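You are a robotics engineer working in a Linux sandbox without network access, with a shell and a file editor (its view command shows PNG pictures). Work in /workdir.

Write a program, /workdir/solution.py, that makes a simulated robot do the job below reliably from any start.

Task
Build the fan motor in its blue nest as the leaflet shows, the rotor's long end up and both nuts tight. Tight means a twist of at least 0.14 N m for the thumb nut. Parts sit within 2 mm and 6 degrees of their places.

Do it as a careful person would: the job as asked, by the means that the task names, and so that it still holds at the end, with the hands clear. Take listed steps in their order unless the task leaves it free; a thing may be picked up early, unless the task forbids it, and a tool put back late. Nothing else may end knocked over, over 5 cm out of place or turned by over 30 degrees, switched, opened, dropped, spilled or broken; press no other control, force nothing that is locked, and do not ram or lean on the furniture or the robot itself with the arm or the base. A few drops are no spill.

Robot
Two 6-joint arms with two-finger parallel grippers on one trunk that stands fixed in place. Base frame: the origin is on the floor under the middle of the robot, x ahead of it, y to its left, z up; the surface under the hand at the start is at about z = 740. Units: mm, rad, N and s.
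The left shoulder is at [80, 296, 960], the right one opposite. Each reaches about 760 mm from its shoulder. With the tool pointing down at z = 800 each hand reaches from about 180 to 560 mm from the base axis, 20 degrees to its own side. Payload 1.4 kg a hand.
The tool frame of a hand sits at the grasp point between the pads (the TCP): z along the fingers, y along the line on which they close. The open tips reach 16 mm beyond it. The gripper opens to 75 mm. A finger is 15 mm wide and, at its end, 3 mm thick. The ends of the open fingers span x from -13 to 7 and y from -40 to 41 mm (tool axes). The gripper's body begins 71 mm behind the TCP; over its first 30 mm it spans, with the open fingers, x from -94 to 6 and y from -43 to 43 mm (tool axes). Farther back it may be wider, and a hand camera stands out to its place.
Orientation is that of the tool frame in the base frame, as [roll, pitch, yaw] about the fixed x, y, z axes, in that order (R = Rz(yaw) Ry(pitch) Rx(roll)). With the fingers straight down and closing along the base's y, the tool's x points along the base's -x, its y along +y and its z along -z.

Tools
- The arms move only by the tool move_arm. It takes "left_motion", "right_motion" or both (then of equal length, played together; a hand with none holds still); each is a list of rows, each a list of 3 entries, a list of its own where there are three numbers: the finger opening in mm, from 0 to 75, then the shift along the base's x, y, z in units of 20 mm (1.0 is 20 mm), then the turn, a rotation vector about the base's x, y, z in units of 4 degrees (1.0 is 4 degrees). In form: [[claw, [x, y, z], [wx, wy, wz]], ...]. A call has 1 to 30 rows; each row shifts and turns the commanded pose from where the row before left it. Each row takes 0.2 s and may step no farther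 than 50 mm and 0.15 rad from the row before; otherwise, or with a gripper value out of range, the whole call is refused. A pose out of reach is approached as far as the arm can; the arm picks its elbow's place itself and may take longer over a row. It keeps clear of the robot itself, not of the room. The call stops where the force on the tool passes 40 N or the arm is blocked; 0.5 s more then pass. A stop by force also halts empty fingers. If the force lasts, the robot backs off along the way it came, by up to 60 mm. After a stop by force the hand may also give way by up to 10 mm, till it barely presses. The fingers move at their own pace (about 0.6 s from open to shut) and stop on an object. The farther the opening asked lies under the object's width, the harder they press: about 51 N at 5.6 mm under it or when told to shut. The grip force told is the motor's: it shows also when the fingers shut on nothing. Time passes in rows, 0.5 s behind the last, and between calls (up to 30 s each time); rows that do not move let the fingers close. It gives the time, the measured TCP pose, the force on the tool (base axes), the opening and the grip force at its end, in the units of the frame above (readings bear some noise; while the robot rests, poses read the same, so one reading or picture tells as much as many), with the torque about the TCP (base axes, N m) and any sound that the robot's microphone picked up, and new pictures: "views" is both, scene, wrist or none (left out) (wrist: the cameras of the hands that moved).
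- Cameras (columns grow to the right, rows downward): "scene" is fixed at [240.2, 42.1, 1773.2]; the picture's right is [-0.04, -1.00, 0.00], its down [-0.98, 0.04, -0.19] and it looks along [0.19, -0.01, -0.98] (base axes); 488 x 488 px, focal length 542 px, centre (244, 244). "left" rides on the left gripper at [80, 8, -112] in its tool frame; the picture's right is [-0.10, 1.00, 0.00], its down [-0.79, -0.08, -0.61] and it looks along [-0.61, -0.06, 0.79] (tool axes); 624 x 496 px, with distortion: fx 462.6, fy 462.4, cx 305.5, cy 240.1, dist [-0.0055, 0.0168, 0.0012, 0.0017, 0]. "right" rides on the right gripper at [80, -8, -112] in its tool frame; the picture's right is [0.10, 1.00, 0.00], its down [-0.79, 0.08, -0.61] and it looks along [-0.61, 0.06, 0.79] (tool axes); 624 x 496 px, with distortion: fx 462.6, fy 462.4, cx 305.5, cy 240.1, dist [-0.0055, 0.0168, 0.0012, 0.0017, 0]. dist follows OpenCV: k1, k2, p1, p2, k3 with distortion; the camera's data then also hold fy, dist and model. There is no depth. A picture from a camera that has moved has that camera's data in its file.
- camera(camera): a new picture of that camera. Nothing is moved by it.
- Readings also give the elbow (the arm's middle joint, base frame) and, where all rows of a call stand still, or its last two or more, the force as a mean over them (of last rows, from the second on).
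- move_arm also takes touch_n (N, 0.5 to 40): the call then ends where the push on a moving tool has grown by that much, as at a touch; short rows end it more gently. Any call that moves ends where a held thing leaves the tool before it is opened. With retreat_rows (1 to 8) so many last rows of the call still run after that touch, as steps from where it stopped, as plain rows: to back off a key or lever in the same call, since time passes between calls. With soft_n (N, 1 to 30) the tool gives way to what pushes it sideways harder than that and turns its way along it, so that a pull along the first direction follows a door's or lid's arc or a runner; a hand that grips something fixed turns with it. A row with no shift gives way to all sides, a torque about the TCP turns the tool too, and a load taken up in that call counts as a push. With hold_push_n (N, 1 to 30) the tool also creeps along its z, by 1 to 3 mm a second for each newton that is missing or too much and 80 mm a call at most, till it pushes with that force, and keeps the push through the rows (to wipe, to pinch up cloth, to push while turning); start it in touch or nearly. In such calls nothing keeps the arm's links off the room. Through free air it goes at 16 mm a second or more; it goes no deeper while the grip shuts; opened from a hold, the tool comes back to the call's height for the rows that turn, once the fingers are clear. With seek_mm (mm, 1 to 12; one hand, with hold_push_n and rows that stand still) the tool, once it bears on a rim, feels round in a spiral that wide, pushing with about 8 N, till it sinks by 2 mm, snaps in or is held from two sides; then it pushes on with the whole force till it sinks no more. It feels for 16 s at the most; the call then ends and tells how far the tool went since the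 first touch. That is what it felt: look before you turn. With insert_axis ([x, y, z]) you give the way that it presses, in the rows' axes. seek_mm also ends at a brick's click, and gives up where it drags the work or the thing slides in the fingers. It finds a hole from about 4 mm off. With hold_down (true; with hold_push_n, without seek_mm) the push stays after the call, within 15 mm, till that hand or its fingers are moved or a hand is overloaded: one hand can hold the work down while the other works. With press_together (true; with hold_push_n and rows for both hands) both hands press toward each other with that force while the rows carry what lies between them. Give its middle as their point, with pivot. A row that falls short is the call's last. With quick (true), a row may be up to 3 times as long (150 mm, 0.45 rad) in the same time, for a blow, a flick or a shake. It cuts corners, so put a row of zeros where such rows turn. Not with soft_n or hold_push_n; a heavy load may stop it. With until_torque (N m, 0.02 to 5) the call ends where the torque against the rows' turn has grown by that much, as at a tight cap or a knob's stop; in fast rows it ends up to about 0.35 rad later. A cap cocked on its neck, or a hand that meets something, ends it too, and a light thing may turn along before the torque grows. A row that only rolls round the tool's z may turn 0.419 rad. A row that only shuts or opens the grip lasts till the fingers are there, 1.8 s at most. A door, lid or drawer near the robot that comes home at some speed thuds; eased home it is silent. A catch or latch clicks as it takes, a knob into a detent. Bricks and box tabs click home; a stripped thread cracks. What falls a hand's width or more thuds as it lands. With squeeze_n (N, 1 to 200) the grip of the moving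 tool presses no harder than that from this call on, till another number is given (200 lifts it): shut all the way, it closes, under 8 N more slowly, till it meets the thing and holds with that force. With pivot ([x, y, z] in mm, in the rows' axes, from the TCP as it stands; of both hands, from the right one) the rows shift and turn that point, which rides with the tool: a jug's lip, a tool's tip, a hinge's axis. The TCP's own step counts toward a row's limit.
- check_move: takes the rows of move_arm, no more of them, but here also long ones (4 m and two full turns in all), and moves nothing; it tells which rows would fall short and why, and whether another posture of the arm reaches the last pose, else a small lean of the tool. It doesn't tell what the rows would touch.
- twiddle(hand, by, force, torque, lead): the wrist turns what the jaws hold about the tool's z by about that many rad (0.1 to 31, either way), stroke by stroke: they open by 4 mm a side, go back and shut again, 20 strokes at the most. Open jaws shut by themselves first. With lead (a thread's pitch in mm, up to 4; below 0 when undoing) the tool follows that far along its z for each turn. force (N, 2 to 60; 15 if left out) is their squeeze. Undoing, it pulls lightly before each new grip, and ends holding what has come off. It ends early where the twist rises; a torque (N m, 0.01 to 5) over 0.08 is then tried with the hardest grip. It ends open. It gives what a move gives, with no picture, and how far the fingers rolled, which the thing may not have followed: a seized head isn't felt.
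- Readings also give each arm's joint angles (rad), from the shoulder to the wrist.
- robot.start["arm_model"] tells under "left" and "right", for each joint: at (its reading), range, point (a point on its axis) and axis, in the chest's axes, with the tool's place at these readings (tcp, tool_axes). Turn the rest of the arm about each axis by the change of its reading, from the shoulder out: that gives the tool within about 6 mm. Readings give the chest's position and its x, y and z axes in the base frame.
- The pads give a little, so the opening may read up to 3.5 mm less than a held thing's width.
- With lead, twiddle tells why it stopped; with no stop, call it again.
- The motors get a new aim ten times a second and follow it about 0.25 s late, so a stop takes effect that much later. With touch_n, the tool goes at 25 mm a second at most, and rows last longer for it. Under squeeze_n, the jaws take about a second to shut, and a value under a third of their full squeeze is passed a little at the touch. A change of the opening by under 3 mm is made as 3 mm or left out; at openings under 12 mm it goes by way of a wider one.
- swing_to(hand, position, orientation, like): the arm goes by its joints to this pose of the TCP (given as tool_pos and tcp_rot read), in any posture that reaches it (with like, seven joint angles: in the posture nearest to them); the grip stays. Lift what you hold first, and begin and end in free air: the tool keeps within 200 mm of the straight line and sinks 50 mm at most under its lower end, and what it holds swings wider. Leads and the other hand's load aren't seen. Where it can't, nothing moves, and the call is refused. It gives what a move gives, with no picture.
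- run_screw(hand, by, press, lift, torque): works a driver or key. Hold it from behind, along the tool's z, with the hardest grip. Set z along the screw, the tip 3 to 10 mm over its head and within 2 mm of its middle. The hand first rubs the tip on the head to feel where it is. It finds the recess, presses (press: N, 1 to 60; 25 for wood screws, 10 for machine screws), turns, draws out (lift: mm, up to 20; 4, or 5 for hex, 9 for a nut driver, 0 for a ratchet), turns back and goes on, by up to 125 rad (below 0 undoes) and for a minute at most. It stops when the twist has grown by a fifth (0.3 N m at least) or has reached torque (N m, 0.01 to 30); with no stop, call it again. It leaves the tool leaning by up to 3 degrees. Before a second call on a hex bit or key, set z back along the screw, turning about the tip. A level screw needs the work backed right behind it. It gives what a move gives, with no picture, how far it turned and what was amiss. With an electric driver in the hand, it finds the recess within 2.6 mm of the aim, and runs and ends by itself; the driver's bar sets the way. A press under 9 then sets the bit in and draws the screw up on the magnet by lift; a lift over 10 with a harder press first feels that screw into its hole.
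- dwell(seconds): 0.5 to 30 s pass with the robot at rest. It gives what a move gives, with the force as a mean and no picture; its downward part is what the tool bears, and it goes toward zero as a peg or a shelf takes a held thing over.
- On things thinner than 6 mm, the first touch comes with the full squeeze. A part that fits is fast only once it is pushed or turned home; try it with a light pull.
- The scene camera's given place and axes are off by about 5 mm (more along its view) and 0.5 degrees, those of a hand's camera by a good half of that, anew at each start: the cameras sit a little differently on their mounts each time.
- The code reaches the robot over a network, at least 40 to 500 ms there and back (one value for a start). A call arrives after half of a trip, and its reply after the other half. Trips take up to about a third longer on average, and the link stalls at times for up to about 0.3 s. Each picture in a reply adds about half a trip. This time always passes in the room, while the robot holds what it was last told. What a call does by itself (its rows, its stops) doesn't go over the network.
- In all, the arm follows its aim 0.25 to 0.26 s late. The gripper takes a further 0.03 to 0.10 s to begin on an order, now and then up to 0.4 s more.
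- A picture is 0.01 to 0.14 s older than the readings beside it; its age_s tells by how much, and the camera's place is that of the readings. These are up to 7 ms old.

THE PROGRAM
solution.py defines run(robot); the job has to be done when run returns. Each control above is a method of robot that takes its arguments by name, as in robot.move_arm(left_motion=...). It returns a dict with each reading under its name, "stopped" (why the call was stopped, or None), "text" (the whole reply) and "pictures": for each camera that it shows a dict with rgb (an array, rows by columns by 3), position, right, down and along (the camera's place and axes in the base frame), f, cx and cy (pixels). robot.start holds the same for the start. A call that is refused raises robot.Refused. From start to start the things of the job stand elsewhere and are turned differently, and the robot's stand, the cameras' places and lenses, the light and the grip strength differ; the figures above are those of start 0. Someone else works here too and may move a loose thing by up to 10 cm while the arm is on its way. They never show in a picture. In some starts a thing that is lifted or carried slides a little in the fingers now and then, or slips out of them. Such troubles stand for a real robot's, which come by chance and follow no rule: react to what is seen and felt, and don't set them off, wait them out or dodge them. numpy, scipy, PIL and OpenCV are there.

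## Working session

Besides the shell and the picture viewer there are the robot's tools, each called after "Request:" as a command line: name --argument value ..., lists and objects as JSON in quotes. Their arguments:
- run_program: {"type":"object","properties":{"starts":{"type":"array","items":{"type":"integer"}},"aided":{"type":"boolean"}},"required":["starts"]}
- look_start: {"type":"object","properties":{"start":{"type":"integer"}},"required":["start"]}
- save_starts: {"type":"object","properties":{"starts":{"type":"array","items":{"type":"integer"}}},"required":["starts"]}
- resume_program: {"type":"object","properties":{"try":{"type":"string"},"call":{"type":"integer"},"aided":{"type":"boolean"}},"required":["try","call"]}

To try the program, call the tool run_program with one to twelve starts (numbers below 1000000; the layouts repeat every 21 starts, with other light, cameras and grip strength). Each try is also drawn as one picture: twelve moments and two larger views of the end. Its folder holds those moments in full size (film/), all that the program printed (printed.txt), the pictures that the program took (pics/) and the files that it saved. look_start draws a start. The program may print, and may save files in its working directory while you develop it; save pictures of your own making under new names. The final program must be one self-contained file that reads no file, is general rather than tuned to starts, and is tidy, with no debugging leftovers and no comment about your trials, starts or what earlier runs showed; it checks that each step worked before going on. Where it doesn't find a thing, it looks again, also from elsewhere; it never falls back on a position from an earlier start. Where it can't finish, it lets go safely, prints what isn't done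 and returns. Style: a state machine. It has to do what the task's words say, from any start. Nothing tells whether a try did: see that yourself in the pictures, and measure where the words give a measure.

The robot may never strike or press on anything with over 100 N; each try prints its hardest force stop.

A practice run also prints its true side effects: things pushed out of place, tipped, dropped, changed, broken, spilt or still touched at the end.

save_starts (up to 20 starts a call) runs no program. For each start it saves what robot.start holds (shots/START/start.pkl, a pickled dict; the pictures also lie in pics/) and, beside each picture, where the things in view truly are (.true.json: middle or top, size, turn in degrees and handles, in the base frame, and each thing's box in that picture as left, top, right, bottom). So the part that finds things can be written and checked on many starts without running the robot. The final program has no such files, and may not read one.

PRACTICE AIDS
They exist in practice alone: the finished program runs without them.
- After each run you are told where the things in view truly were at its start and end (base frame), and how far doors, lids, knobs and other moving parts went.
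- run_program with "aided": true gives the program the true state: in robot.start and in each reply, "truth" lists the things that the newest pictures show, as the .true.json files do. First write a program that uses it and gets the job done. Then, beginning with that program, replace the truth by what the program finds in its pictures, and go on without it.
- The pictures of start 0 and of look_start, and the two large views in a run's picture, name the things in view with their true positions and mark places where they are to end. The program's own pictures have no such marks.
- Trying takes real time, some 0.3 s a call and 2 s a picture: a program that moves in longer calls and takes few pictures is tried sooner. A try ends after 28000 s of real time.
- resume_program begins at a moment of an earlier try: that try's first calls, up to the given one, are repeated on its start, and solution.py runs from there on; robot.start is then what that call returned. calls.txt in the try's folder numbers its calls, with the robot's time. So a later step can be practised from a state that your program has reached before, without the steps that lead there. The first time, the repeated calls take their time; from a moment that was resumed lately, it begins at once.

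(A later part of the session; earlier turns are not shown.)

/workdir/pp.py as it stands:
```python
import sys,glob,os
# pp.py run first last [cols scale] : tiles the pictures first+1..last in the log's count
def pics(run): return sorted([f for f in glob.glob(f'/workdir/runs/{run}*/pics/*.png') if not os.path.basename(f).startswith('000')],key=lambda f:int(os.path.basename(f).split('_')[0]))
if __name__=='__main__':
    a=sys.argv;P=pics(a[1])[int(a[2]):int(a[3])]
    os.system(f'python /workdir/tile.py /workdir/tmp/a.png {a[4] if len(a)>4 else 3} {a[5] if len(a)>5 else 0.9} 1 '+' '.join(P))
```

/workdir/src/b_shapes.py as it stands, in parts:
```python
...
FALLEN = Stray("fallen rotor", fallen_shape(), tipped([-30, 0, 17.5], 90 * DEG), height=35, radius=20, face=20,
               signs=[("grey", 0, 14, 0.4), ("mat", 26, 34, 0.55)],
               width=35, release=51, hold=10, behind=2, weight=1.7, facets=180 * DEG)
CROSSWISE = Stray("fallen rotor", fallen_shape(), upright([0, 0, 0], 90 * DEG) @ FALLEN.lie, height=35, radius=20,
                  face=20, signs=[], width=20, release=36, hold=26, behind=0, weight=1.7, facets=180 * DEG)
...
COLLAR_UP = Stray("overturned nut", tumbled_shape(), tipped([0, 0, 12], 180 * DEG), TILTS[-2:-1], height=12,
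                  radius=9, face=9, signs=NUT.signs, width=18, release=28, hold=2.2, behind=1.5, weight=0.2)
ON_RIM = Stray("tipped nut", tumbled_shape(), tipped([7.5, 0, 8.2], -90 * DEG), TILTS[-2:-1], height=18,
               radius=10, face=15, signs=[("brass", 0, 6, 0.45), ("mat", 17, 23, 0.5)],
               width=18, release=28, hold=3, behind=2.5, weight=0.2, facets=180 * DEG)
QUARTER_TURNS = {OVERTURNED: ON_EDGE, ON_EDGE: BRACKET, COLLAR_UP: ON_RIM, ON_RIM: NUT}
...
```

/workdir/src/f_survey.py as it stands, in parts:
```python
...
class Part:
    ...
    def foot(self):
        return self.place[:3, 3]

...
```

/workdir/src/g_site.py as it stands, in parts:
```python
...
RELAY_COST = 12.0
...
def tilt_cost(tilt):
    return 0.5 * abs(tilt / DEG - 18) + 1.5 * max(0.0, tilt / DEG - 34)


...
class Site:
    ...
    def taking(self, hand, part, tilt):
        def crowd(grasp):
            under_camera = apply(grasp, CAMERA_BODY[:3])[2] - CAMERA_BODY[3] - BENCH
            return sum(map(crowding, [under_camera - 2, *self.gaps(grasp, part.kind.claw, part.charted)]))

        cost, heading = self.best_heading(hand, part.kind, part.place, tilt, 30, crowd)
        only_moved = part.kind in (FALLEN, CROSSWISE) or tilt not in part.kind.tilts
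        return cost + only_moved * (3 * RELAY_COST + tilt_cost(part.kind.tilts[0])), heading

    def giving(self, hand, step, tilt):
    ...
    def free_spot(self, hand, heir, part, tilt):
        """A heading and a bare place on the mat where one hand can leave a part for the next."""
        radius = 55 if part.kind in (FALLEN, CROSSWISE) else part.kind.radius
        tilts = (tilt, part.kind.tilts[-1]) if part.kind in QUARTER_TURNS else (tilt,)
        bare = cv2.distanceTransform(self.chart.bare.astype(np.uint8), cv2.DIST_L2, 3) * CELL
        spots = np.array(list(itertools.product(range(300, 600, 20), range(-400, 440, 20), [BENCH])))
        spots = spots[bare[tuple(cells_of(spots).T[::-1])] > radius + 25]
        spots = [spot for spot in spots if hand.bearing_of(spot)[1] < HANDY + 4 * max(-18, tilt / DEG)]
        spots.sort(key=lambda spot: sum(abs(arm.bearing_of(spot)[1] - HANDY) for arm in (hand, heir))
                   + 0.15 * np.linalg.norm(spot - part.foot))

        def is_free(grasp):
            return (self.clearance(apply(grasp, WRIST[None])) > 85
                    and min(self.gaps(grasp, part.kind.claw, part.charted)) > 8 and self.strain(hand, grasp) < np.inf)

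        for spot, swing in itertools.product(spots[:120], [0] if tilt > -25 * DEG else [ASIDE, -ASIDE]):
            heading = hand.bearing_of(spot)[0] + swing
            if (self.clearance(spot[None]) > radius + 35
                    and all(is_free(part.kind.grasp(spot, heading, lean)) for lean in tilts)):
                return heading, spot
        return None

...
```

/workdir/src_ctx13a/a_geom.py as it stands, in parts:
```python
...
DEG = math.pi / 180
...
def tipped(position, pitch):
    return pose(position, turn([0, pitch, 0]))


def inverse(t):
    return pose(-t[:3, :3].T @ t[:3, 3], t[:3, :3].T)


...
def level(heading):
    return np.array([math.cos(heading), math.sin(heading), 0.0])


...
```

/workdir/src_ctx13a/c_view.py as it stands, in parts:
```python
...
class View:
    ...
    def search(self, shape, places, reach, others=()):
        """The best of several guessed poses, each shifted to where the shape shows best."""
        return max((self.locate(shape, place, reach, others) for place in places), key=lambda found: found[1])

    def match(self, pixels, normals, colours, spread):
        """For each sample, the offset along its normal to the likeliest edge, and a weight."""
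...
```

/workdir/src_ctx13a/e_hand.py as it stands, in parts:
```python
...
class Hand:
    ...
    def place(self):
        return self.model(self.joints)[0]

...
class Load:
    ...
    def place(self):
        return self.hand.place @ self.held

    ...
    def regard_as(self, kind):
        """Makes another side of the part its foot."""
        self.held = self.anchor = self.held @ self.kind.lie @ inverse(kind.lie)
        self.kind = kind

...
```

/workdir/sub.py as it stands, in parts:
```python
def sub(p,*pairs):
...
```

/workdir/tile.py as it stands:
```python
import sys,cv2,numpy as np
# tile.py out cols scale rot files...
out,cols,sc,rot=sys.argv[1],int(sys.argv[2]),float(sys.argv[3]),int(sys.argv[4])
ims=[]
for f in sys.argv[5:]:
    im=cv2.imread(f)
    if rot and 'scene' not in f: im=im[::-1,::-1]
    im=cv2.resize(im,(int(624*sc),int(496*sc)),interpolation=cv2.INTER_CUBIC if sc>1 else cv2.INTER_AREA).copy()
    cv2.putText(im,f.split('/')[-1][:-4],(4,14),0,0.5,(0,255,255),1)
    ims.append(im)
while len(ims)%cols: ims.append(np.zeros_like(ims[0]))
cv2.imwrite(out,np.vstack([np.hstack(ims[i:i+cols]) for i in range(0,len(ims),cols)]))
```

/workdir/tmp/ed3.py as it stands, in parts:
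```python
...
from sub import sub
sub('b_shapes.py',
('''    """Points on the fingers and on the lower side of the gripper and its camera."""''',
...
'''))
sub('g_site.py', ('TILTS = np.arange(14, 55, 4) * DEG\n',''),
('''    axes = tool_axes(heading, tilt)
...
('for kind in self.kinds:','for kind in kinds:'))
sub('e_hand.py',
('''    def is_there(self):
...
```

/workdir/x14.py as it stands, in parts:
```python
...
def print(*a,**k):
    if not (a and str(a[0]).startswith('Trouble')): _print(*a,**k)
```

Request:
run_program --starts '[1,3,4,5,6,7,8,9,10,11,12,13]' --aided true

```text
start 1: the program ran to its end; ended at 499 s after 184 calls; force stops 0; side effects: none; picture: runs/090_start1/film.png
truly, at the start (base frame, mm): ball bearing middle [447.0, 117.0, 743.0], turned 10.0 degrees; ball bearing middle [554.0, 414.0, 743.0], turned 34.0 degrees; wound stator middle [650.0, 172.0, 758.0], turned -180.0 degrees; rotor middle [419.0, 237.0, 786.0], turned -60.0 degrees; front motor bracket middle [553.0, -96.0, 752.0], turned 109.0 degrees; thumb nut middle [331.0, 111.0, 746.0], turned -154.0 degrees; thumb nut middle [543.0, -180.0, 746.0], turned -48.0 degrees; rear motor bracket middle [535.0, 190.0, 783.0], turned -90.0 degrees
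truly, at the end (base frame, mm): ball bearing middle [447.0, 117.0, 743.0], turned 10.0 degrees; ball bearing middle [554.0, 414.0, 743.0], turned 34.0 degrees; wound stator middle [650.0, 172.0, 758.0], turned -180.0 degrees; rotor middle [419.0, 237.0, 786.0], turned -60.0 degrees; front motor bracket middle [553.0, -96.0, 752.0], turned 109.0 degrees; thumb nut middle [327.0, 48.0, 746.0], turned 79.0 degrees; thumb nut middle [543.0, -180.0, 746.0], turned -48.0 degrees; rear motor bracket middle [535.0, 190.0, 783.0], turned -90.0 degrees
| N18 t0 
@32 drop | N18 | UP50 | RIM50 t90 | N18 t0 RIGHTED @117 
@120 drop | RIM50 t90 | N18 t0 RIGHTED @175

start 3: the program ran to its end; ended at 847 s after 307 calls; force stops 0; side effects: none; picture: runs/090_start3/film.png
truly, at the start (base frame, mm): ball bearing middle [472.0, 294.0, 743.0], turned -137.0 degrees; ball bearing middle [496.0, -4.0, 743.0], turned 70.0 degrees; wound stator middle [631.0, 168.0, 758.0], turned -161.0 degrees; rotor middle [515.0, -62.0, 786.0], turned -133.0 degrees; front motor bracket middle [390.0, -64.0, 752.0], turned 76.0 degrees; thumb nut middle [582.0, 289.0, 746.0], turned -27.0 degrees; thumb nut middle [424.0, 184.0, 746.0], turned -149.0 degrees; rear motor bracket middle [535.0, 140.0, 783.0], turned -90.0 degrees
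truly, at the end (base frame, mm): ball bearing middle [472.0, 294.0, 743.0], turned -137.0 degrees; ball bearing middle [496.0, -4.0, 743.0], turned 70.0 degrees; wound stator middle [631.0, 168.0, 758.0], turned -161.0 degrees; rotor middle [515.0, -62.0, 786.0], turned -133.0 degrees; front motor bracket middle [390.0, -64.0, 752.0], turned 76.0 degrees; thumb nut middle [582.0, 289.0, 746.0], turned -27.0 degrees; thumb nut middle [328.0, 29.0, 748.0], turned -61.0 degrees; rear motor bracket middle [535.0, 140.0, 783.0], turned -90.0 degrees
| N26 t0 
@31 drop | N26 | UP50 | RIM50 t90 | N34 | UP50 t177 | RIM50 t90 | N26 t0 RIGHTED @180 
@183 drop | N26 | UP50 t180 | RIM50 <<230 the tipped nut is no longer where it was>> | RIM50 <<255 the tipped nut is no longer where it was>> | RIM50 <<280 the tipped nut is no longer where it was>> | RIM50 Not done: first nut, second nut, lower bearing, stator, rotor, upper bearing, front bracket.
<<305 the tipped nut is no longer where it was>>

start 4: the program ran to its end; ended at 543 s after 223 calls; force stops 0; side effects: none; picture: runs/090_start4/film.png
truly, at the start (base frame, mm): ball bearing middle [394.0, -120.0, 743.0], turned -128.0 degrees; ball bearing middle [458.0, 155.0, 743.0], turned -105.0 degrees; wound stator middle [564.0, 141.0, 758.0], turned 31.0 degrees; rotor middle [668.0, 31.0, 786.0], turned 56.0 degrees; front motor bracket middle [362.0, -219.0, 752.0], turned 57.0 degrees; thumb nut middle [449.0, -50.0, 746.0], turned -62.0 degrees; thumb nut middle [336.0, -56.0, 746.0], turned -129.0 degrees; rear motor bracket middle [535.0, -10.0, 783.0], turned -90.0 degrees
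truly, at the end (base frame, mm): ball bearing middle [394.0, -120.0, 743.0], turned -128.0 degrees; ball bearing middle [458.0, 155.0, 743.0], turned -105.0 degrees; wound stator middle [564.0, 141.0, 758.0], turned 31.0 degrees; rotor middle [668.0, 31.0, 786.0], turned 56.0 degrees; front motor bracket middle [362.0, -219.0, 752.0], turned 57.0 degrees; thumb nut middle [449.0, -50.0, 746.0], turned -62.0 degrees; thumb nut middle [425.0, -278.0, 746.0], turned -50.0 degrees; rear motor bracket middle [535.0, -10.0, 783.0], turned -90.0 degrees
| N30 t0 
@34 drop | N30 | UP50 t0 | RIM50 t90 | N30 t0 RIGHTED @111 
@114 drop | N30 | UP50 <<131 stopped in row 29 (right hand): the held thing lef>> | N30 | UP50 t180 | RIM50 t90 | N30 t0 RIGHTED @214

start 5: the program ran to its end; ended at 788 s after 295 calls; force stops 0; side effects: none; picture: runs/090_start5/film.png
truly, at the start (base frame, mm): ball bearing middle [431.0, -84.0, 743.0], turned 134.0 degrees; ball bearing middle [648.0, 218.0, 743.0], turned 31.0 degrees; wound stator middle [393.0, 3.0, 758.0], turned -178.0 degrees; rotor middle [619.0, 61.0, 786.0], turned 45.0 degrees; front motor bracket middle [424.0, -304.0, 752.0], turned -109.0 degrees; thumb nut middle [655.0, -30.0, 746.0], turned -157.0 degrees; thumb nut middle [518.0, -383.0, 746.0], turned 24.0 degrees
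truly, at the end (base frame, mm): ball bearing middle [431.0, -84.0, 743.0], turned 134.0 degrees; ball bearing middle [648.0, 218.0, 743.0], turned 31.0 degrees; wound stator middle [393.0, 3.0, 758.0], turned -178.0 degrees; rotor middle [619.0, 61.0, 786.0], turned 45.0 degrees; front motor bracket middle [424.0, -304.0, 752.0], turned -109.0 degrees; thumb nut middle [655.0, -30.0, 746.0], turned -157.0 degrees; thumb nut middle [483.0, -174.0, 748.0], turned 108.0 degrees; rear motor bracket middle [535.0, -10.0, 783.0], turned -90.0 degrees
| N30 t0 
@31 drop | N30 t0 
@49 drop | N26 | UP50 <<58 the overturned nut is no longer where it was>> | N26 | UP18 t180 | UP50 t180 | RIM50 t90 | N30 t0 RIGHTED @186 
@189 drop | N30 t0 
@209 drop | N30 <<216 the thumb nut is no longer where it was>> | RIM50 <<241 the tipped nut is no longer where it was>> | N30 <<259 the thumb nut is no longer where it was>> | RIM50 t48 Not done: first nut, second nut, lower bearing, stator, rotor, upper bearing, front bracket.
<<291 the fingers missed the tipped nut>>

start 6: the program ran to its end; ended at 954 s after 362 calls; force stops 0; side effects: none; picture: runs/090_start6/film.png
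truly, at the start (base frame, mm): ball bearing middle [424.0, -34.0, 743.0], turned -44.0 degrees; ball bearing middle [519.0, 102.0, 743.0], turned 67.0 degrees; wound stator middle [565.0, 215.0, 758.0], turned -113.0 degrees; rotor middle [461.0, 23.0, 786.0], turned -98.0 degrees; front motor bracket middle [548.0, -287.0, 752.0], turned -144.0 degrees; thumb nut middle [431.0, 91.0, 746.0], turned -148.0 degrees; thumb nut middle [600.0, 130.0, 746.0], turned 106.0 degrees; rear motor bracket middle [585.0, -10.0, 783.0], turned -90.0 degrees
truly, at the end (base frame, mm): ball bearing middle [424.0, -34.0, 743.0], turned -44.0 degrees; ball bearing middle [519.0, 102.0, 743.0], turned 67.0 degrees; wound stator middle [565.0, 215.0, 758.0], turned -113.0 degrees; rotor middle [461.0, 23.0, 786.0], turned -98.0 degrees; front motor bracket middle [548.0, -287.0, 752.0], turned -144.0 degrees; thumb nut middle [325.0, -61.0, 746.0], turned 55.0 degrees; thumb nut middle [600.0, 130.0, 746.0], turned 106.0 degrees; rear motor bracket middle [585.0, -10.0, 783.0], turned -90.0 degrees
| N34 t0 
@31 drop | N34 | UP50 <<46 the fingers missed the overturned nut>> | UP50 <<78 the fingers missed the overturned nut>> | N34 | UP50 t180 <<106 stopped in row 1 (right hand): the held thing left>> | N34 | UP50 t180 | RIM50 t90 | N34 | UP50 t179 | RIM50 t90 | N34 t0 RIGHTED @269 
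@272 drop | N34 | UP50 t180 | RIM50 t90 | N34 t0 RIGHTED @353

start 7: the program ran to its end; ended at 359 s after 158 calls; force stops 0; side effects: none; picture: runs/090_start7/film.png
truly, at the start (base frame, mm): ball bearing middle [628.0, -36.0, 743.0], turned 79.0 degrees; ball bearing middle [508.0, 285.0, 743.0], turned 90.0 degrees; wound stator middle [552.0, 144.0, 758.0], turned 84.0 degrees; rotor middle [653.0, -165.0, 786.0], turned -140.0 degrees; front motor bracket middle [458.0, -261.0, 752.0], turned 138.0 degrees; thumb nut middle [485.0, 122.0, 746.0], turned -124.0 degrees; thumb nut middle [435.0, -109.0, 746.0], turned 109.0 degrees; rear motor bracket middle [535.0, -10.0, 783.0], turned -90.0 degrees
truly, at the end (base frame, mm): ball bearing middle [628.0, -36.0, 743.0], turned 79.0 degrees; ball bearing middle [508.0, 285.0, 743.0], turned 90.0 degrees; wound stator middle [552.0, 144.0, 758.0], turned 84.0 degrees; rotor middle [653.0, -165.0, 786.0], turned -140.0 degrees; front motor bracket middle [458.0, -261.0, 752.0], turned 138.0 degrees; thumb nut middle [485.0, 122.0, 746.0], turned -124.0 degrees; thumb nut middle [389.0, -135.0, 746.0], turned -3.0 degrees; rear motor bracket middle [535.0, -10.0, 783.0], turned -90.0 degrees; motor leaflet middle [802.0, -22.0, 873.0], turned -91.0 degrees
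| N30 t0 
@31 drop | N30 t0 
@50 drop | RIM50 t90 | N30 t0 RIGHTED @106 
@109 drop | N30 | RIM50 t90 | N30 t0 RIGHTED @149

start 8: the program ran to its end; ended at 703 s after 247 calls; force stops 0; side effects: none; picture: runs/090_start8/film.png
truly, at the start (base frame, mm): ball bearing middle [688.0, 43.0, 743.0], turned -108.0 degrees; ball bearing middle [368.0, 77.0, 743.0], turned 169.0 degrees; wound stator middle [531.0, 164.0, 758.0], turned 123.0 degrees; rotor middle [414.0, 21.0, 786.0], turned 66.0 degrees; front motor bracket middle [426.0, -86.0, 752.0], turned -178.0 degrees; thumb nut middle [465.0, 79.0, 746.0], turned 5.0 degrees; thumb nut middle [368.0, -227.0, 746.0], turned -146.0 degrees; rear motor bracket middle [535.0, -10.0, 783.0], turned -90.0 degrees
truly, at the end (base frame, mm): ball bearing middle [688.0, 43.0, 743.0], turned -108.0 degrees; ball bearing middle [368.0, 77.0, 743.0], turned 169.0 degrees; wound stator middle [531.0, 164.0, 758.0], turned 123.0 degrees; rotor middle [414.0, 21.0, 786.0], turned 66.0 degrees; front motor bracket middle [426.0, -86.0, 752.0], turned -178.0 degrees; thumb nut middle [465.0, 79.0, 746.0], turned 5.0 degrees; thumb nut middle [416.0, -350.0, 746.0], turned 134.0 degrees; rear motor bracket middle [535.0, -10.0, 783.0], turned -90.0 degrees
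| N30 t0 
@31 drop | N30 | UP50 | RIM50 <<79 the tipped nut is no longer where it was>> | UP50 t177 | RIM50 t90 | N30 t0 RIGHTED @180 
@183 drop | RIM50 t90 | N30 t0 RIGHTED @238

start 9: the program ran to its end; ended at 736 s after 292 calls; force stops 0; side effects: none; picture: runs/090_start9/film.png
truly, at the start (base frame, mm): ball bearing middle [436.0, 452.0, 743.0], turned 1.0 degrees; ball bearing middle [483.0, 100.0, 743.0], turned 41.0 degrees; wound stator middle [662.0, 44.0, 758.0], turned 40.0 degrees; rotor middle [470.0, 44.0, 786.0], turned -138.0 degrees; front motor bracket middle [371.0, 148.0, 752.0], turned -74.0 degrees; thumb nut middle [579.0, 288.0, 746.0], turned -91.0 degrees; thumb nut middle [662.0, -103.0, 746.0], turned 128.0 degrees; rear motor bracket middle [535.0, 190.0, 783.0], turned -90.0 degrees
truly, at the end (base frame, mm): ball bearing middle [436.0, 452.0, 743.0], turned 1.0 degrees; ball bearing middle [483.0, 100.0, 743.0], turned 41.0 degrees; wound stator middle [662.0, 44.0, 758.0], turned 40.0 degrees; rotor middle [470.0, 44.0, 786.0], turned -138.0 degrees; front motor bracket middle [371.0, 148.0, 752.0], turned -74.0 degrees; thumb nut middle [421.0, 240.0, 746.0], turned 0.0 degrees; thumb nut middle [662.0, -103.0, 746.0], turned 128.0 degrees; rear motor bracket middle [535.0, 190.0, 783.0], turned -90.0 degrees; motor leaflet middle [820.0, 167.0, 873.0], turned -90.0 degrees
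| N22 t0 
@31 drop | N22 | UP50 t180 <<47 the fingers missed the overturned nut>> | UP50 t180 | RIM50 t90 | N22 t0 RIGHTED @152 
@155 drop | N22 | UP50 t180 | UP50 t178 | RIM50 t90 | N22 t0 RIGHTED @283

start 10: the program ran to its end; ended at 412 s after 186 calls; force stops 0; side effects: none; picture: runs/090_start10/film.png
truly, at the start (base frame, mm): ball bearing middle [447.0, 14.0, 743.0], turned -66.0 degrees; ball bearing middle [522.0, 347.0, 743.0], turned 114.0 degrees; wound stator middle [660.0, 298.0, 758.0], turned 90.0 degrees; rotor middle [377.0, 37.0, 786.0], turned -85.0 degrees; front motor bracket middle [386.0, 133.0, 752.0], turned 27.0 degrees; thumb nut middle [391.0, 314.0, 746.0], turned 116.0 degrees; thumb nut middle [504.0, -53.0, 746.0], turned 100.0 degrees; rear motor bracket middle [535.0, 190.0, 783.0], turned -90.0 degrees
truly, at the end (base frame, mm): ball bearing middle [447.0, 14.0, 743.0], turned -66.0 degrees; ball bearing middle [522.0, 347.0, 743.0], turned 114.0 degrees; wound stator middle [660.0, 298.0, 758.0], turned 90.0 degrees; rotor middle [377.0, 37.0, 786.0], turned -85.0 degrees; front motor bracket middle [386.0, 133.0, 752.0], turned 27.0 degrees; thumb nut middle [410.0, 339.0, 746.0], turned -116.0 degrees; thumb nut middle [504.0, -53.0, 746.0], turned 100.0 degrees; rear motor bracket middle [535.0, 190.0, 783.0], turned -90.0 degrees; motor leaflet middle [812.0, 195.0, 873.0], turned -90.0 degrees
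| N18 t0 
@35 drop | RIM50 t90 | N18 t0 RIGHTED @89 
@92 drop | N18 | UP50 t180 | RIM50 t90 | N18 t0 RIGHTED @177

start 11: the program ran to its end; ended at 824 s after 305 calls; force stops 0; side effects: none; picture: runs/090_start11/film.png
truly, at the start (base frame, mm): ball bearing middle [439.0, 90.0, 743.0], turned -29.0 degrees; ball bearing middle [390.0, 182.0, 743.0], turned 96.0 degrees; wound stator middle [481.0, 213.0, 758.0], turned 102.0 degrees; rotor middle [433.0, 13.0, 786.0], turned -5.0 degrees; front motor bracket middle [620.0, -196.0, 752.0], turned 105.0 degrees; thumb nut middle [654.0, -73.0, 746.0], turned 161.0 degrees; thumb nut middle [550.0, -296.0, 746.0], turned -51.0 degrees; rear motor bracket middle [535.0, 40.0, 783.0], turned -90.0 degrees
truly, at the end (base frame, mm): ball bearing middle [439.0, 90.0, 743.0], turned -29.0 degrees; ball bearing middle [390.0, 182.0, 743.0], turned 96.0 degrees; wound stator middle [481.0, 213.0, 758.0], turned 102.0 degrees; rotor middle [433.0, 13.0, 786.0], turned -5.0 degrees; front motor bracket middle [620.0, -196.0, 752.0], turned 105.0 degrees; thumb nut middle [654.0, -73.0, 746.0], turned 161.0 degrees; thumb nut middle [334.0, 29.0, 746.0], turned -104.0 degrees; rear motor bracket middle [535.0, 40.0, 783.0], turned -90.0 degrees
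| N34 t0 
@33 drop | N34 | UP50 t180 <<49 the fingers missed the overturned nut>> | N34 | UP50 t180 <<72 the fingers missed the overturned nut>> | N34 | UP50 t180 <<101 the fingers missed the overturned nut>> | RIM50 | UP50 t180 | RIM50 t90 | N34 t0 RIGHTED @200 
@203 drop | N30 | RIM18 t90 | RIM50 t90 | N30 t0 RIGHTED @296

start 12: the program ran to its end; ended at 709 s after 286 calls; force stops 0; side effects: none; picture: runs/090_start12/film.png
truly, at the start (base frame, mm): ball bearing middle [523.0, -116.0, 743.0], turned -78.0 degrees; ball bearing middle [310.0, 13.0, 743.0], turned 24.0 degrees; wound stator middle [588.0, 111.0, 758.0], turned 162.0 degrees; rotor middle [507.0, -344.0, 786.0], turned 135.0 degrees; front motor bracket middle [355.0, -60.0, 752.0], turned -50.0 degrees; thumb nut middle [404.0, 43.0, 746.0], turned 129.0 degrees; thumb nut middle [380.0, -211.0, 746.0], turned 22.0 degrees; rear motor bracket middle [535.0, -10.0, 783.0], turned -90.0 degrees
truly, at the end (base frame, mm): ball bearing middle [523.0, -116.0, 743.0], turned -78.0 degrees; ball bearing middle [310.0, 13.0, 743.0], turned 24.0 degrees; wound stator middle [588.0, 111.0, 758.0], turned 162.0 degrees; rotor middle [507.0, -344.0, 786.0], turned 135.0 degrees; front motor bracket middle [355.0, -60.0, 752.0], turned -50.0 degrees; thumb nut middle [411.0, -302.0, 746.0], turned -173.0 degrees; thumb nut middle [380.0, -211.0, 746.0], turned 22.0 degrees; rear motor bracket middle [535.0, -10.0, 783.0], turned -90.0 degrees
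| N26 t0 
@31 drop | N26 | UP50 t180 <<46 the fingers missed the overturned nut>> | N26 | UP50 <<71 the overturned nut is no longer where it was>> | UP50 t180 <<106 the fingers missed the overturned nut>> | N26 | UP50 t180 | RIM50 t90 | N26 t0 RIGHTED @197 
@200 drop | N26 | UP50 t180 | RIM50 t90 | N26 t0 RIGHTED @277

start 13: the program ran to its end; ended at 771 s after 277 calls; force stops 0; side effects: none; picture: runs/090_start13/film.png
truly, at the start (base frame, mm): ball bearing middle [382.0, 134.0, 743.0], turned 10.0 degrees; ball bearing middle [594.0, 199.0, 743.0], turned 114.0 degrees; wound stator middle [604.0, 95.0, 758.0], turned 164.0 degrees; rotor middle [418.0, -258.0, 786.0], turned -180.0 degrees; front motor bracket middle [430.0, -124.0, 752.0], turned 14.0 degrees; thumb nut middle [359.0, -1.0, 746.0], turned 126.0 degrees; thumb nut middle [418.0, -200.0, 746.0], turned -31.0 degrees; rear motor bracket middle [535.0, -10.0, 783.0], turned -90.0 degrees
truly, at the end (base frame, mm): ball bearing middle [382.0, 134.0, 743.0], turned 10.0 degrees; ball bearing middle [594.0, 199.0, 743.0], turned 114.0 degrees; wound stator middle [604.0, 95.0, 758.0], turned 164.0 degrees; rotor middle [418.0, -258.0, 786.0], turned -180.0 degrees; front motor bracket middle [430.0, -124.0, 752.0], turned 14.0 degrees; thumb nut middle [330.0, 14.0, 748.0], turned -60.0 degrees; thumb nut middle [418.0, -200.0, 746.0], turned -31.0 degrees; rear motor bracket middle [535.0, -10.0, 783.0], turned -90.0 degrees
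| N30 t0 
@32 drop | N30 <<39 the thumb nut is no longer where it was>> | N30 | UP50 | RIM50 t90 | N30 | UP50 t180 | RIM50 t90 <<192 no hand can bring the thumb nut to its place>> | N30 | UP50 t180 | RIM50 <<250 the tipped nut is no longer where it was>> | RIM50 Not done: first nut, second nut, lower bearing, stator, rotor, upper bearing, front bracket.
<<275 the tipped nut is no longer where it was>>
```

```bash
cd /workdir && cat > t28.py <<'EOF'
import sys,re,numpy as np
for a in sys.argv[2:]:
    print('--',a)
    out=''
    for l in open(f'runs/{sys.argv[1]}_start{a}/log.txt'):
        m=re.match(r'== (PICK) .* call (\d+) pics (\d+)',l)
        if m: out+=f' @{m[2]}/{m[3]}'
        if l.startswith('  chart'): out+='\n C'+str([(p[0][:3],*map(float,p[1:])) for p in eval(l[8:]) if 'nut' in p[0]]).replace(' ','').replace('.0,',',').replace("'",'')
        m=re.match(r'  plan (\w)\w+ (\S+) \[\s*(\S+)\s+(\S+).*?\] \[\s*(\S+)\s+(\S+).*\]',l)
        if m: out+=f'\n   {m[1]} c{float(m[2]):.0f} t{m[5]} h{float(m[6]):.0f}'
        if l.startswith('  lies'): out+=' '+str([(p[0][:3],float(p[1]),p[2]) for p in eval(l[7:])]).replace(' ','').replace("'",'')
        m=re.search(r'see (\S+)',l)
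        if m: out+=' '+m[1]
        m=re.search(r'closed (\S+)',l)
        if m: out+=' closed'+m[1]
        m=re.search(r'stood \[(.*)\]',l)
        if m: out+=' stood'+str([round(float(x)) for x in m[1].split()[2:3]]).replace(' ','')
        if l.startswith('TROUBLE'): out+=' <<'+l[8:45].strip()+'>>'
    print(out)
EOF
python t28.py 090 3 13 8
```

```text
-- 3

 C[(thu,411,202.0),(thu,566,311.0)]
   l c5 t26. h-15 @20/16 [(thu,0.74,0),(tip,0.57,-21)] 0.93 0.96 0.89 0.89 closed16.8
 C[(thu,566,311.0),(thu,464,267.0)]
   l c5 t26. h-8 @37/26 [(thu,0.6,0),(ove,0.72,0),(tip,0.54,-11)]
   l c37 t50. h-8 @39/27 [(ove,0.77,0)] 0.94 0.9 0.83 0.83 closed15.6 stood[6]
 C[(tip,398,180,-94,0.52),(thu,564,313.0)]
   r c41 t50. h86 @78/51 [(tip,0.64,82)] 0.75 0.79 0.84 0.84 closed15.6 stood[0]
 C[(thu,396,-159.0),(thu,564,313.0)]
   l c9 t34. h-52 @105/62 [(ove,0.52,0)]
   r c37 t50. h22 @107/63 [(thu,0.51,0),(ove,0.65,0)] 0.94 0.91 0.86 0.8 closed15.3 stood[8]
 C[(tip,361,-141,-48,0.59),(thu,565,312.0)]
   l c38 t50. h-48 @145/87 [] 0.86 0.88 0.86 0.86 closed15.6 stood[-1]
 C[(thu,567,310.0),(thu,318,41.0)]
   l c4 t26. h-45 @171/98 [(thu,0.64,0),(tip,0.56,-49)] 0.85 0.89 0.83 0.85 closed16.8
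 C[(thu,566,309.0),(thu,460,61.0)]
   l c5 t26. h-30 @189/108 [(thu,0.63,0),(ove,0.71,0),(tip,0.61,-34)]
   l c37 t50. h-30 @191/109 [(ove,0.78,0)] 0.96 0.96 0.79 0.74 closed15.3 stood[6]
 C[(tip,319,41,31,0.51),(thu,565,311.0)]
   l c48 t50. h31 @229/133 [] 0.0 <<PICK the tipped nut is no longer wher>>
 C[(tip,319,41,33,0.52),(thu,567,311.0)]
   l c58 t50. h33 @254/153 [] 0.0 <<PICK the tipped nut is no longer wher>>
 C[(tip,318,43,29,0.5),(thu,566,308.0)]
   l c67 t50. h29 @279/173 [] 0.0 <<PICK the tipped nut is no longer wher>>
 C[(tip,319,43,28,0.51),(thu,566,309.0)]
   l c76 t50. h28 @304/193 [] 0.0 <<PICK the tipped nut is no longer wher>>
-- 13

 C[(thu,408,-173.0),(thu,347,25.0)]
   r c8 t30. h45 @20/16 [(thu,0.71,0),(tip,0.53,48)] 0.9 0.89 0.87 0.84 closed16.5
 C[(thu,408,-174.0),(thu,290,50.0)]
   r c8 t30. h60 @38/26 [] 0.24 <<PICK the thumb nut is no longer where>>
 C[(thu,411,-174.0),(thu,340,102.0)]
   r c8 t30. h52 @48/33 [(thu,0.63,0),(ove,0.72,0)]
   r c40 t50. h52 @50/34 [(ove,0.75,0)] 0.89 0.93 0.87 0.83 closed15.5 stood[7]
 C[(thu,409,-172.0),(tip,296,-119,113,0.6)]
   l c40 t50. h-67 @87/58 [(tip,0.65,-68)] 0.79 0.87 0.93 0.84 closed15.6 stood[2]
 C[(thu,410,-173.0),(thu,319,42.0)]
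   r c8 t30. h52 @120/76 [(thu,0.58,0),(ove,0.73,0)]
   l c40 t50. h-45 @122/77 [(ove,0.79,0)] 0.92 0.9 0.8 0.81 closed15.5 stood[7]
 C[(thu,408,-172.0),(tip,357,102,-109,0.57)]
   r c42 t50. h71 @160/101 [(tip,0.56,72)] 0.73 0.77 0.82 0.79 closed15.6 stood[2]
 C[(thu,408,-174.0),(thu,754,612.0),(ove,321,-37,0,0.57)] <<CHOOSE no hand can bring the thumb nu>>
 C[(thu,320,-38.0),(thu,410,-173.0)]
   r c8 t30. h45 @208/132 [(thu,0.62,0),(ove,0.71,0),(tip,0.56,48)]
   l c40 t50. h-52 @210/133 [(ove,0.77,0)] 0.94 0.81 0.75 0.8 closed15.5 stood[6]
 C[(tip,318,39,31,0.55),(thu,409,-173.0)]
   l c51 t50. h31 @249/157 [] 0.0 <<PICK the tipped nut is no longer wher>>
 C[(tip,318,41,31,0.57),(thu,409,-173.0)]
   l c61 t50. h31 @274/177 [] 0.0 <<PICK the tipped nut is no longer wher>>
-- 8

 C[(thu,375,-236.0),(thu,470,69.0)]
   r c8 t30. h15 @20/16 [(thu,0.69,0),(tip,0.49,23)] 0.88 0.91 0.92 0.88 closed15.8
 C[(thu,467,-285.0),(thu,469,69.0)]
   r c8 t30. h0 @37/26 [(thu,0.56,0),(ove,0.74,0)]
   r c40 t50. h-0 @39/27 [(ove,0.8,0)] 0.94 0.87 0.84 0.76 closed15.3 stood[7]
 C[(tip,423,-244,-68,0.59),(thu,468,70.0)]
   l c53 t50. h-68 @78/51 [] 0.28 <<PICK the tipped nut is no longer wher>>
 C[(ove,434,-158,0,0.51),(thu,468,70.0)]
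   r c44 t50. h52 @104/71 [(ove,0.72,0)] 0.91 0.92 0.87 0.93 closed15.4 stood[3]
 C[(tip,420,-244,-68,0.61),(thu,469,70.0)]
   r c51 t50. h-68 @144/95 [(tip,0.58,-66)] 0.78 0.89 0.88 0.85 0.91 closed15.6 stood[0]
 C[(thu,419,-361.0),(thu,469,70.0)]
   r c8 t30. h-8 @172/107 [(thu,0.66,0)] 0.86 0.9 0.84 0.89 closed16.6
 C[(thu,470,71.0),(tip,477,-322,-1,0.54)]
   r c40 t50. h-1 @204/130 [(tip,0.53,-1)] 0.81 0.93 0.84 0.88 closed15.6 stood[2]
 C[(thu,420,-358.0),(thu,469,70.0)]
   r c8 t30. h-8 @228/141 [(thu,0.73,0),(tip,0.5,-1)] 0.94 0.9 0.88 0.84 closed16.6 stood[0]
```

```bash
cd /workdir && python pp.py 090_start3 133 134 1 0.8; sed -n '/call 229/,/call 233/p' runs/090_start3/log.txt | cut -c1-250 | head
```

```text
== PICK first nut call 229 pics 133 t 600.2 real 786
  { 230 left hand out of reach, approached as far as the arm can: row 14 (row 14: the arm would meet the robot's body; short by 5.0 mm and 0.0 rad) }
  lies []
  see 0.0 [0. 0. 0. 0. 0. 0.] miss [-16.53 -11.64 102.86  -0.6    1.01   0.39]

TROUBLE PICK the tipped nut is no longer where it was

== RECOVER first nut call 230 pics 134 t 604.7 real 789
  truth [('ball bear', 472.0, 294.0, 0.0, 0), ('ball bear', 496.0, -4.0, 0.0, 0), ('wound sta', 631.0, 168.0, 0.0, 0), ('rotor', 515.0, -62.0, 0.0, 0), ('front mot', 390.0, -64.0, 0.0, 0), ('thumb nut', 582.0, 289.0, 0.0, 0), ('thumb nut', 328.0, 29.
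  { 231 left hand out of reach, approached as far as the arm can: row 1 (row 1: the arm would meet the robot's body; short by 34.0 mm and 0.017 rad) }
```

View /workdir/tmp/a.png

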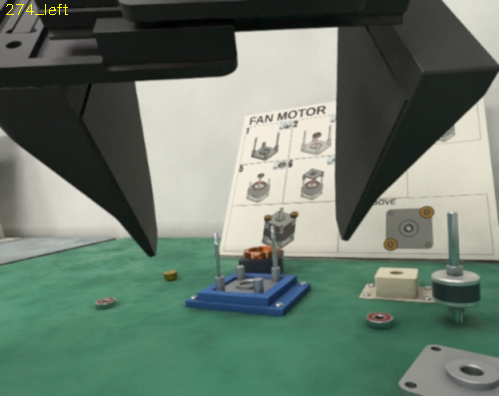

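```bash
cd /workdir && python - <<'EOF'
from sub import sub
sub('b_shapes.py',('hold=2.2, behind=1.5,','hold=2.2, behind=-0.5,'),('hold=3, behind=2.5, weight=0.2','hold=3, behind=1.5, weight=0.2'))
sub('g_site.py',('''        only_moved = part.kind in (FALLEN, CROSSWISE) or tilt not in part.kind.tilts
        return cost + only_moved * (3 * RELAY_COST + tilt_cost(part.kind.tilts[0])), heading
''','''        if part.kind in (FALLEN, CROSSWISE) or tilt not in part.kind.tilts:
            cost += 3 * RELAY_COST + tilt_cost(part.kind.tilts[0])
        elif part.kind is ON_RIM and cost < np.inf and level(heading) @ part.place[:3, 0] < 0:
            cost += 2 * RELAY_COST  # taken from this side, it comes to lie collar up first
        return cost, heading
'''),
('''        tilts = (tilt, part.kind.tilts[-1]) if part.kind in QUARTER_TURNS else (tilt,)
''','''        nearest, *tilts = (380, tilt, part.kind.tilts[-1]) if part.kind in QUARTER_TURNS else (300, tilt)
'''),('range(300, 600, 20)','range(nearest, 600, 20)'))
sub('e_hand.py',('''        """Makes another side of the part its foot."""
        self.held = self.anchor = self.held @ self.kind.lie @ inverse(kind.lie)
''','''        """Makes another side of the part its foot. A low part is left to tip the last degrees by itself."""
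        short = tipped([0, 0, 0], 6 * DEG * (kind.hold < 5))
        self.held = self.anchor = self.held @ self.kind.lie @ inverse(kind.lie) @ short
'''))
EOF
python build.py dev x14.py
```

```text
(no output)
```

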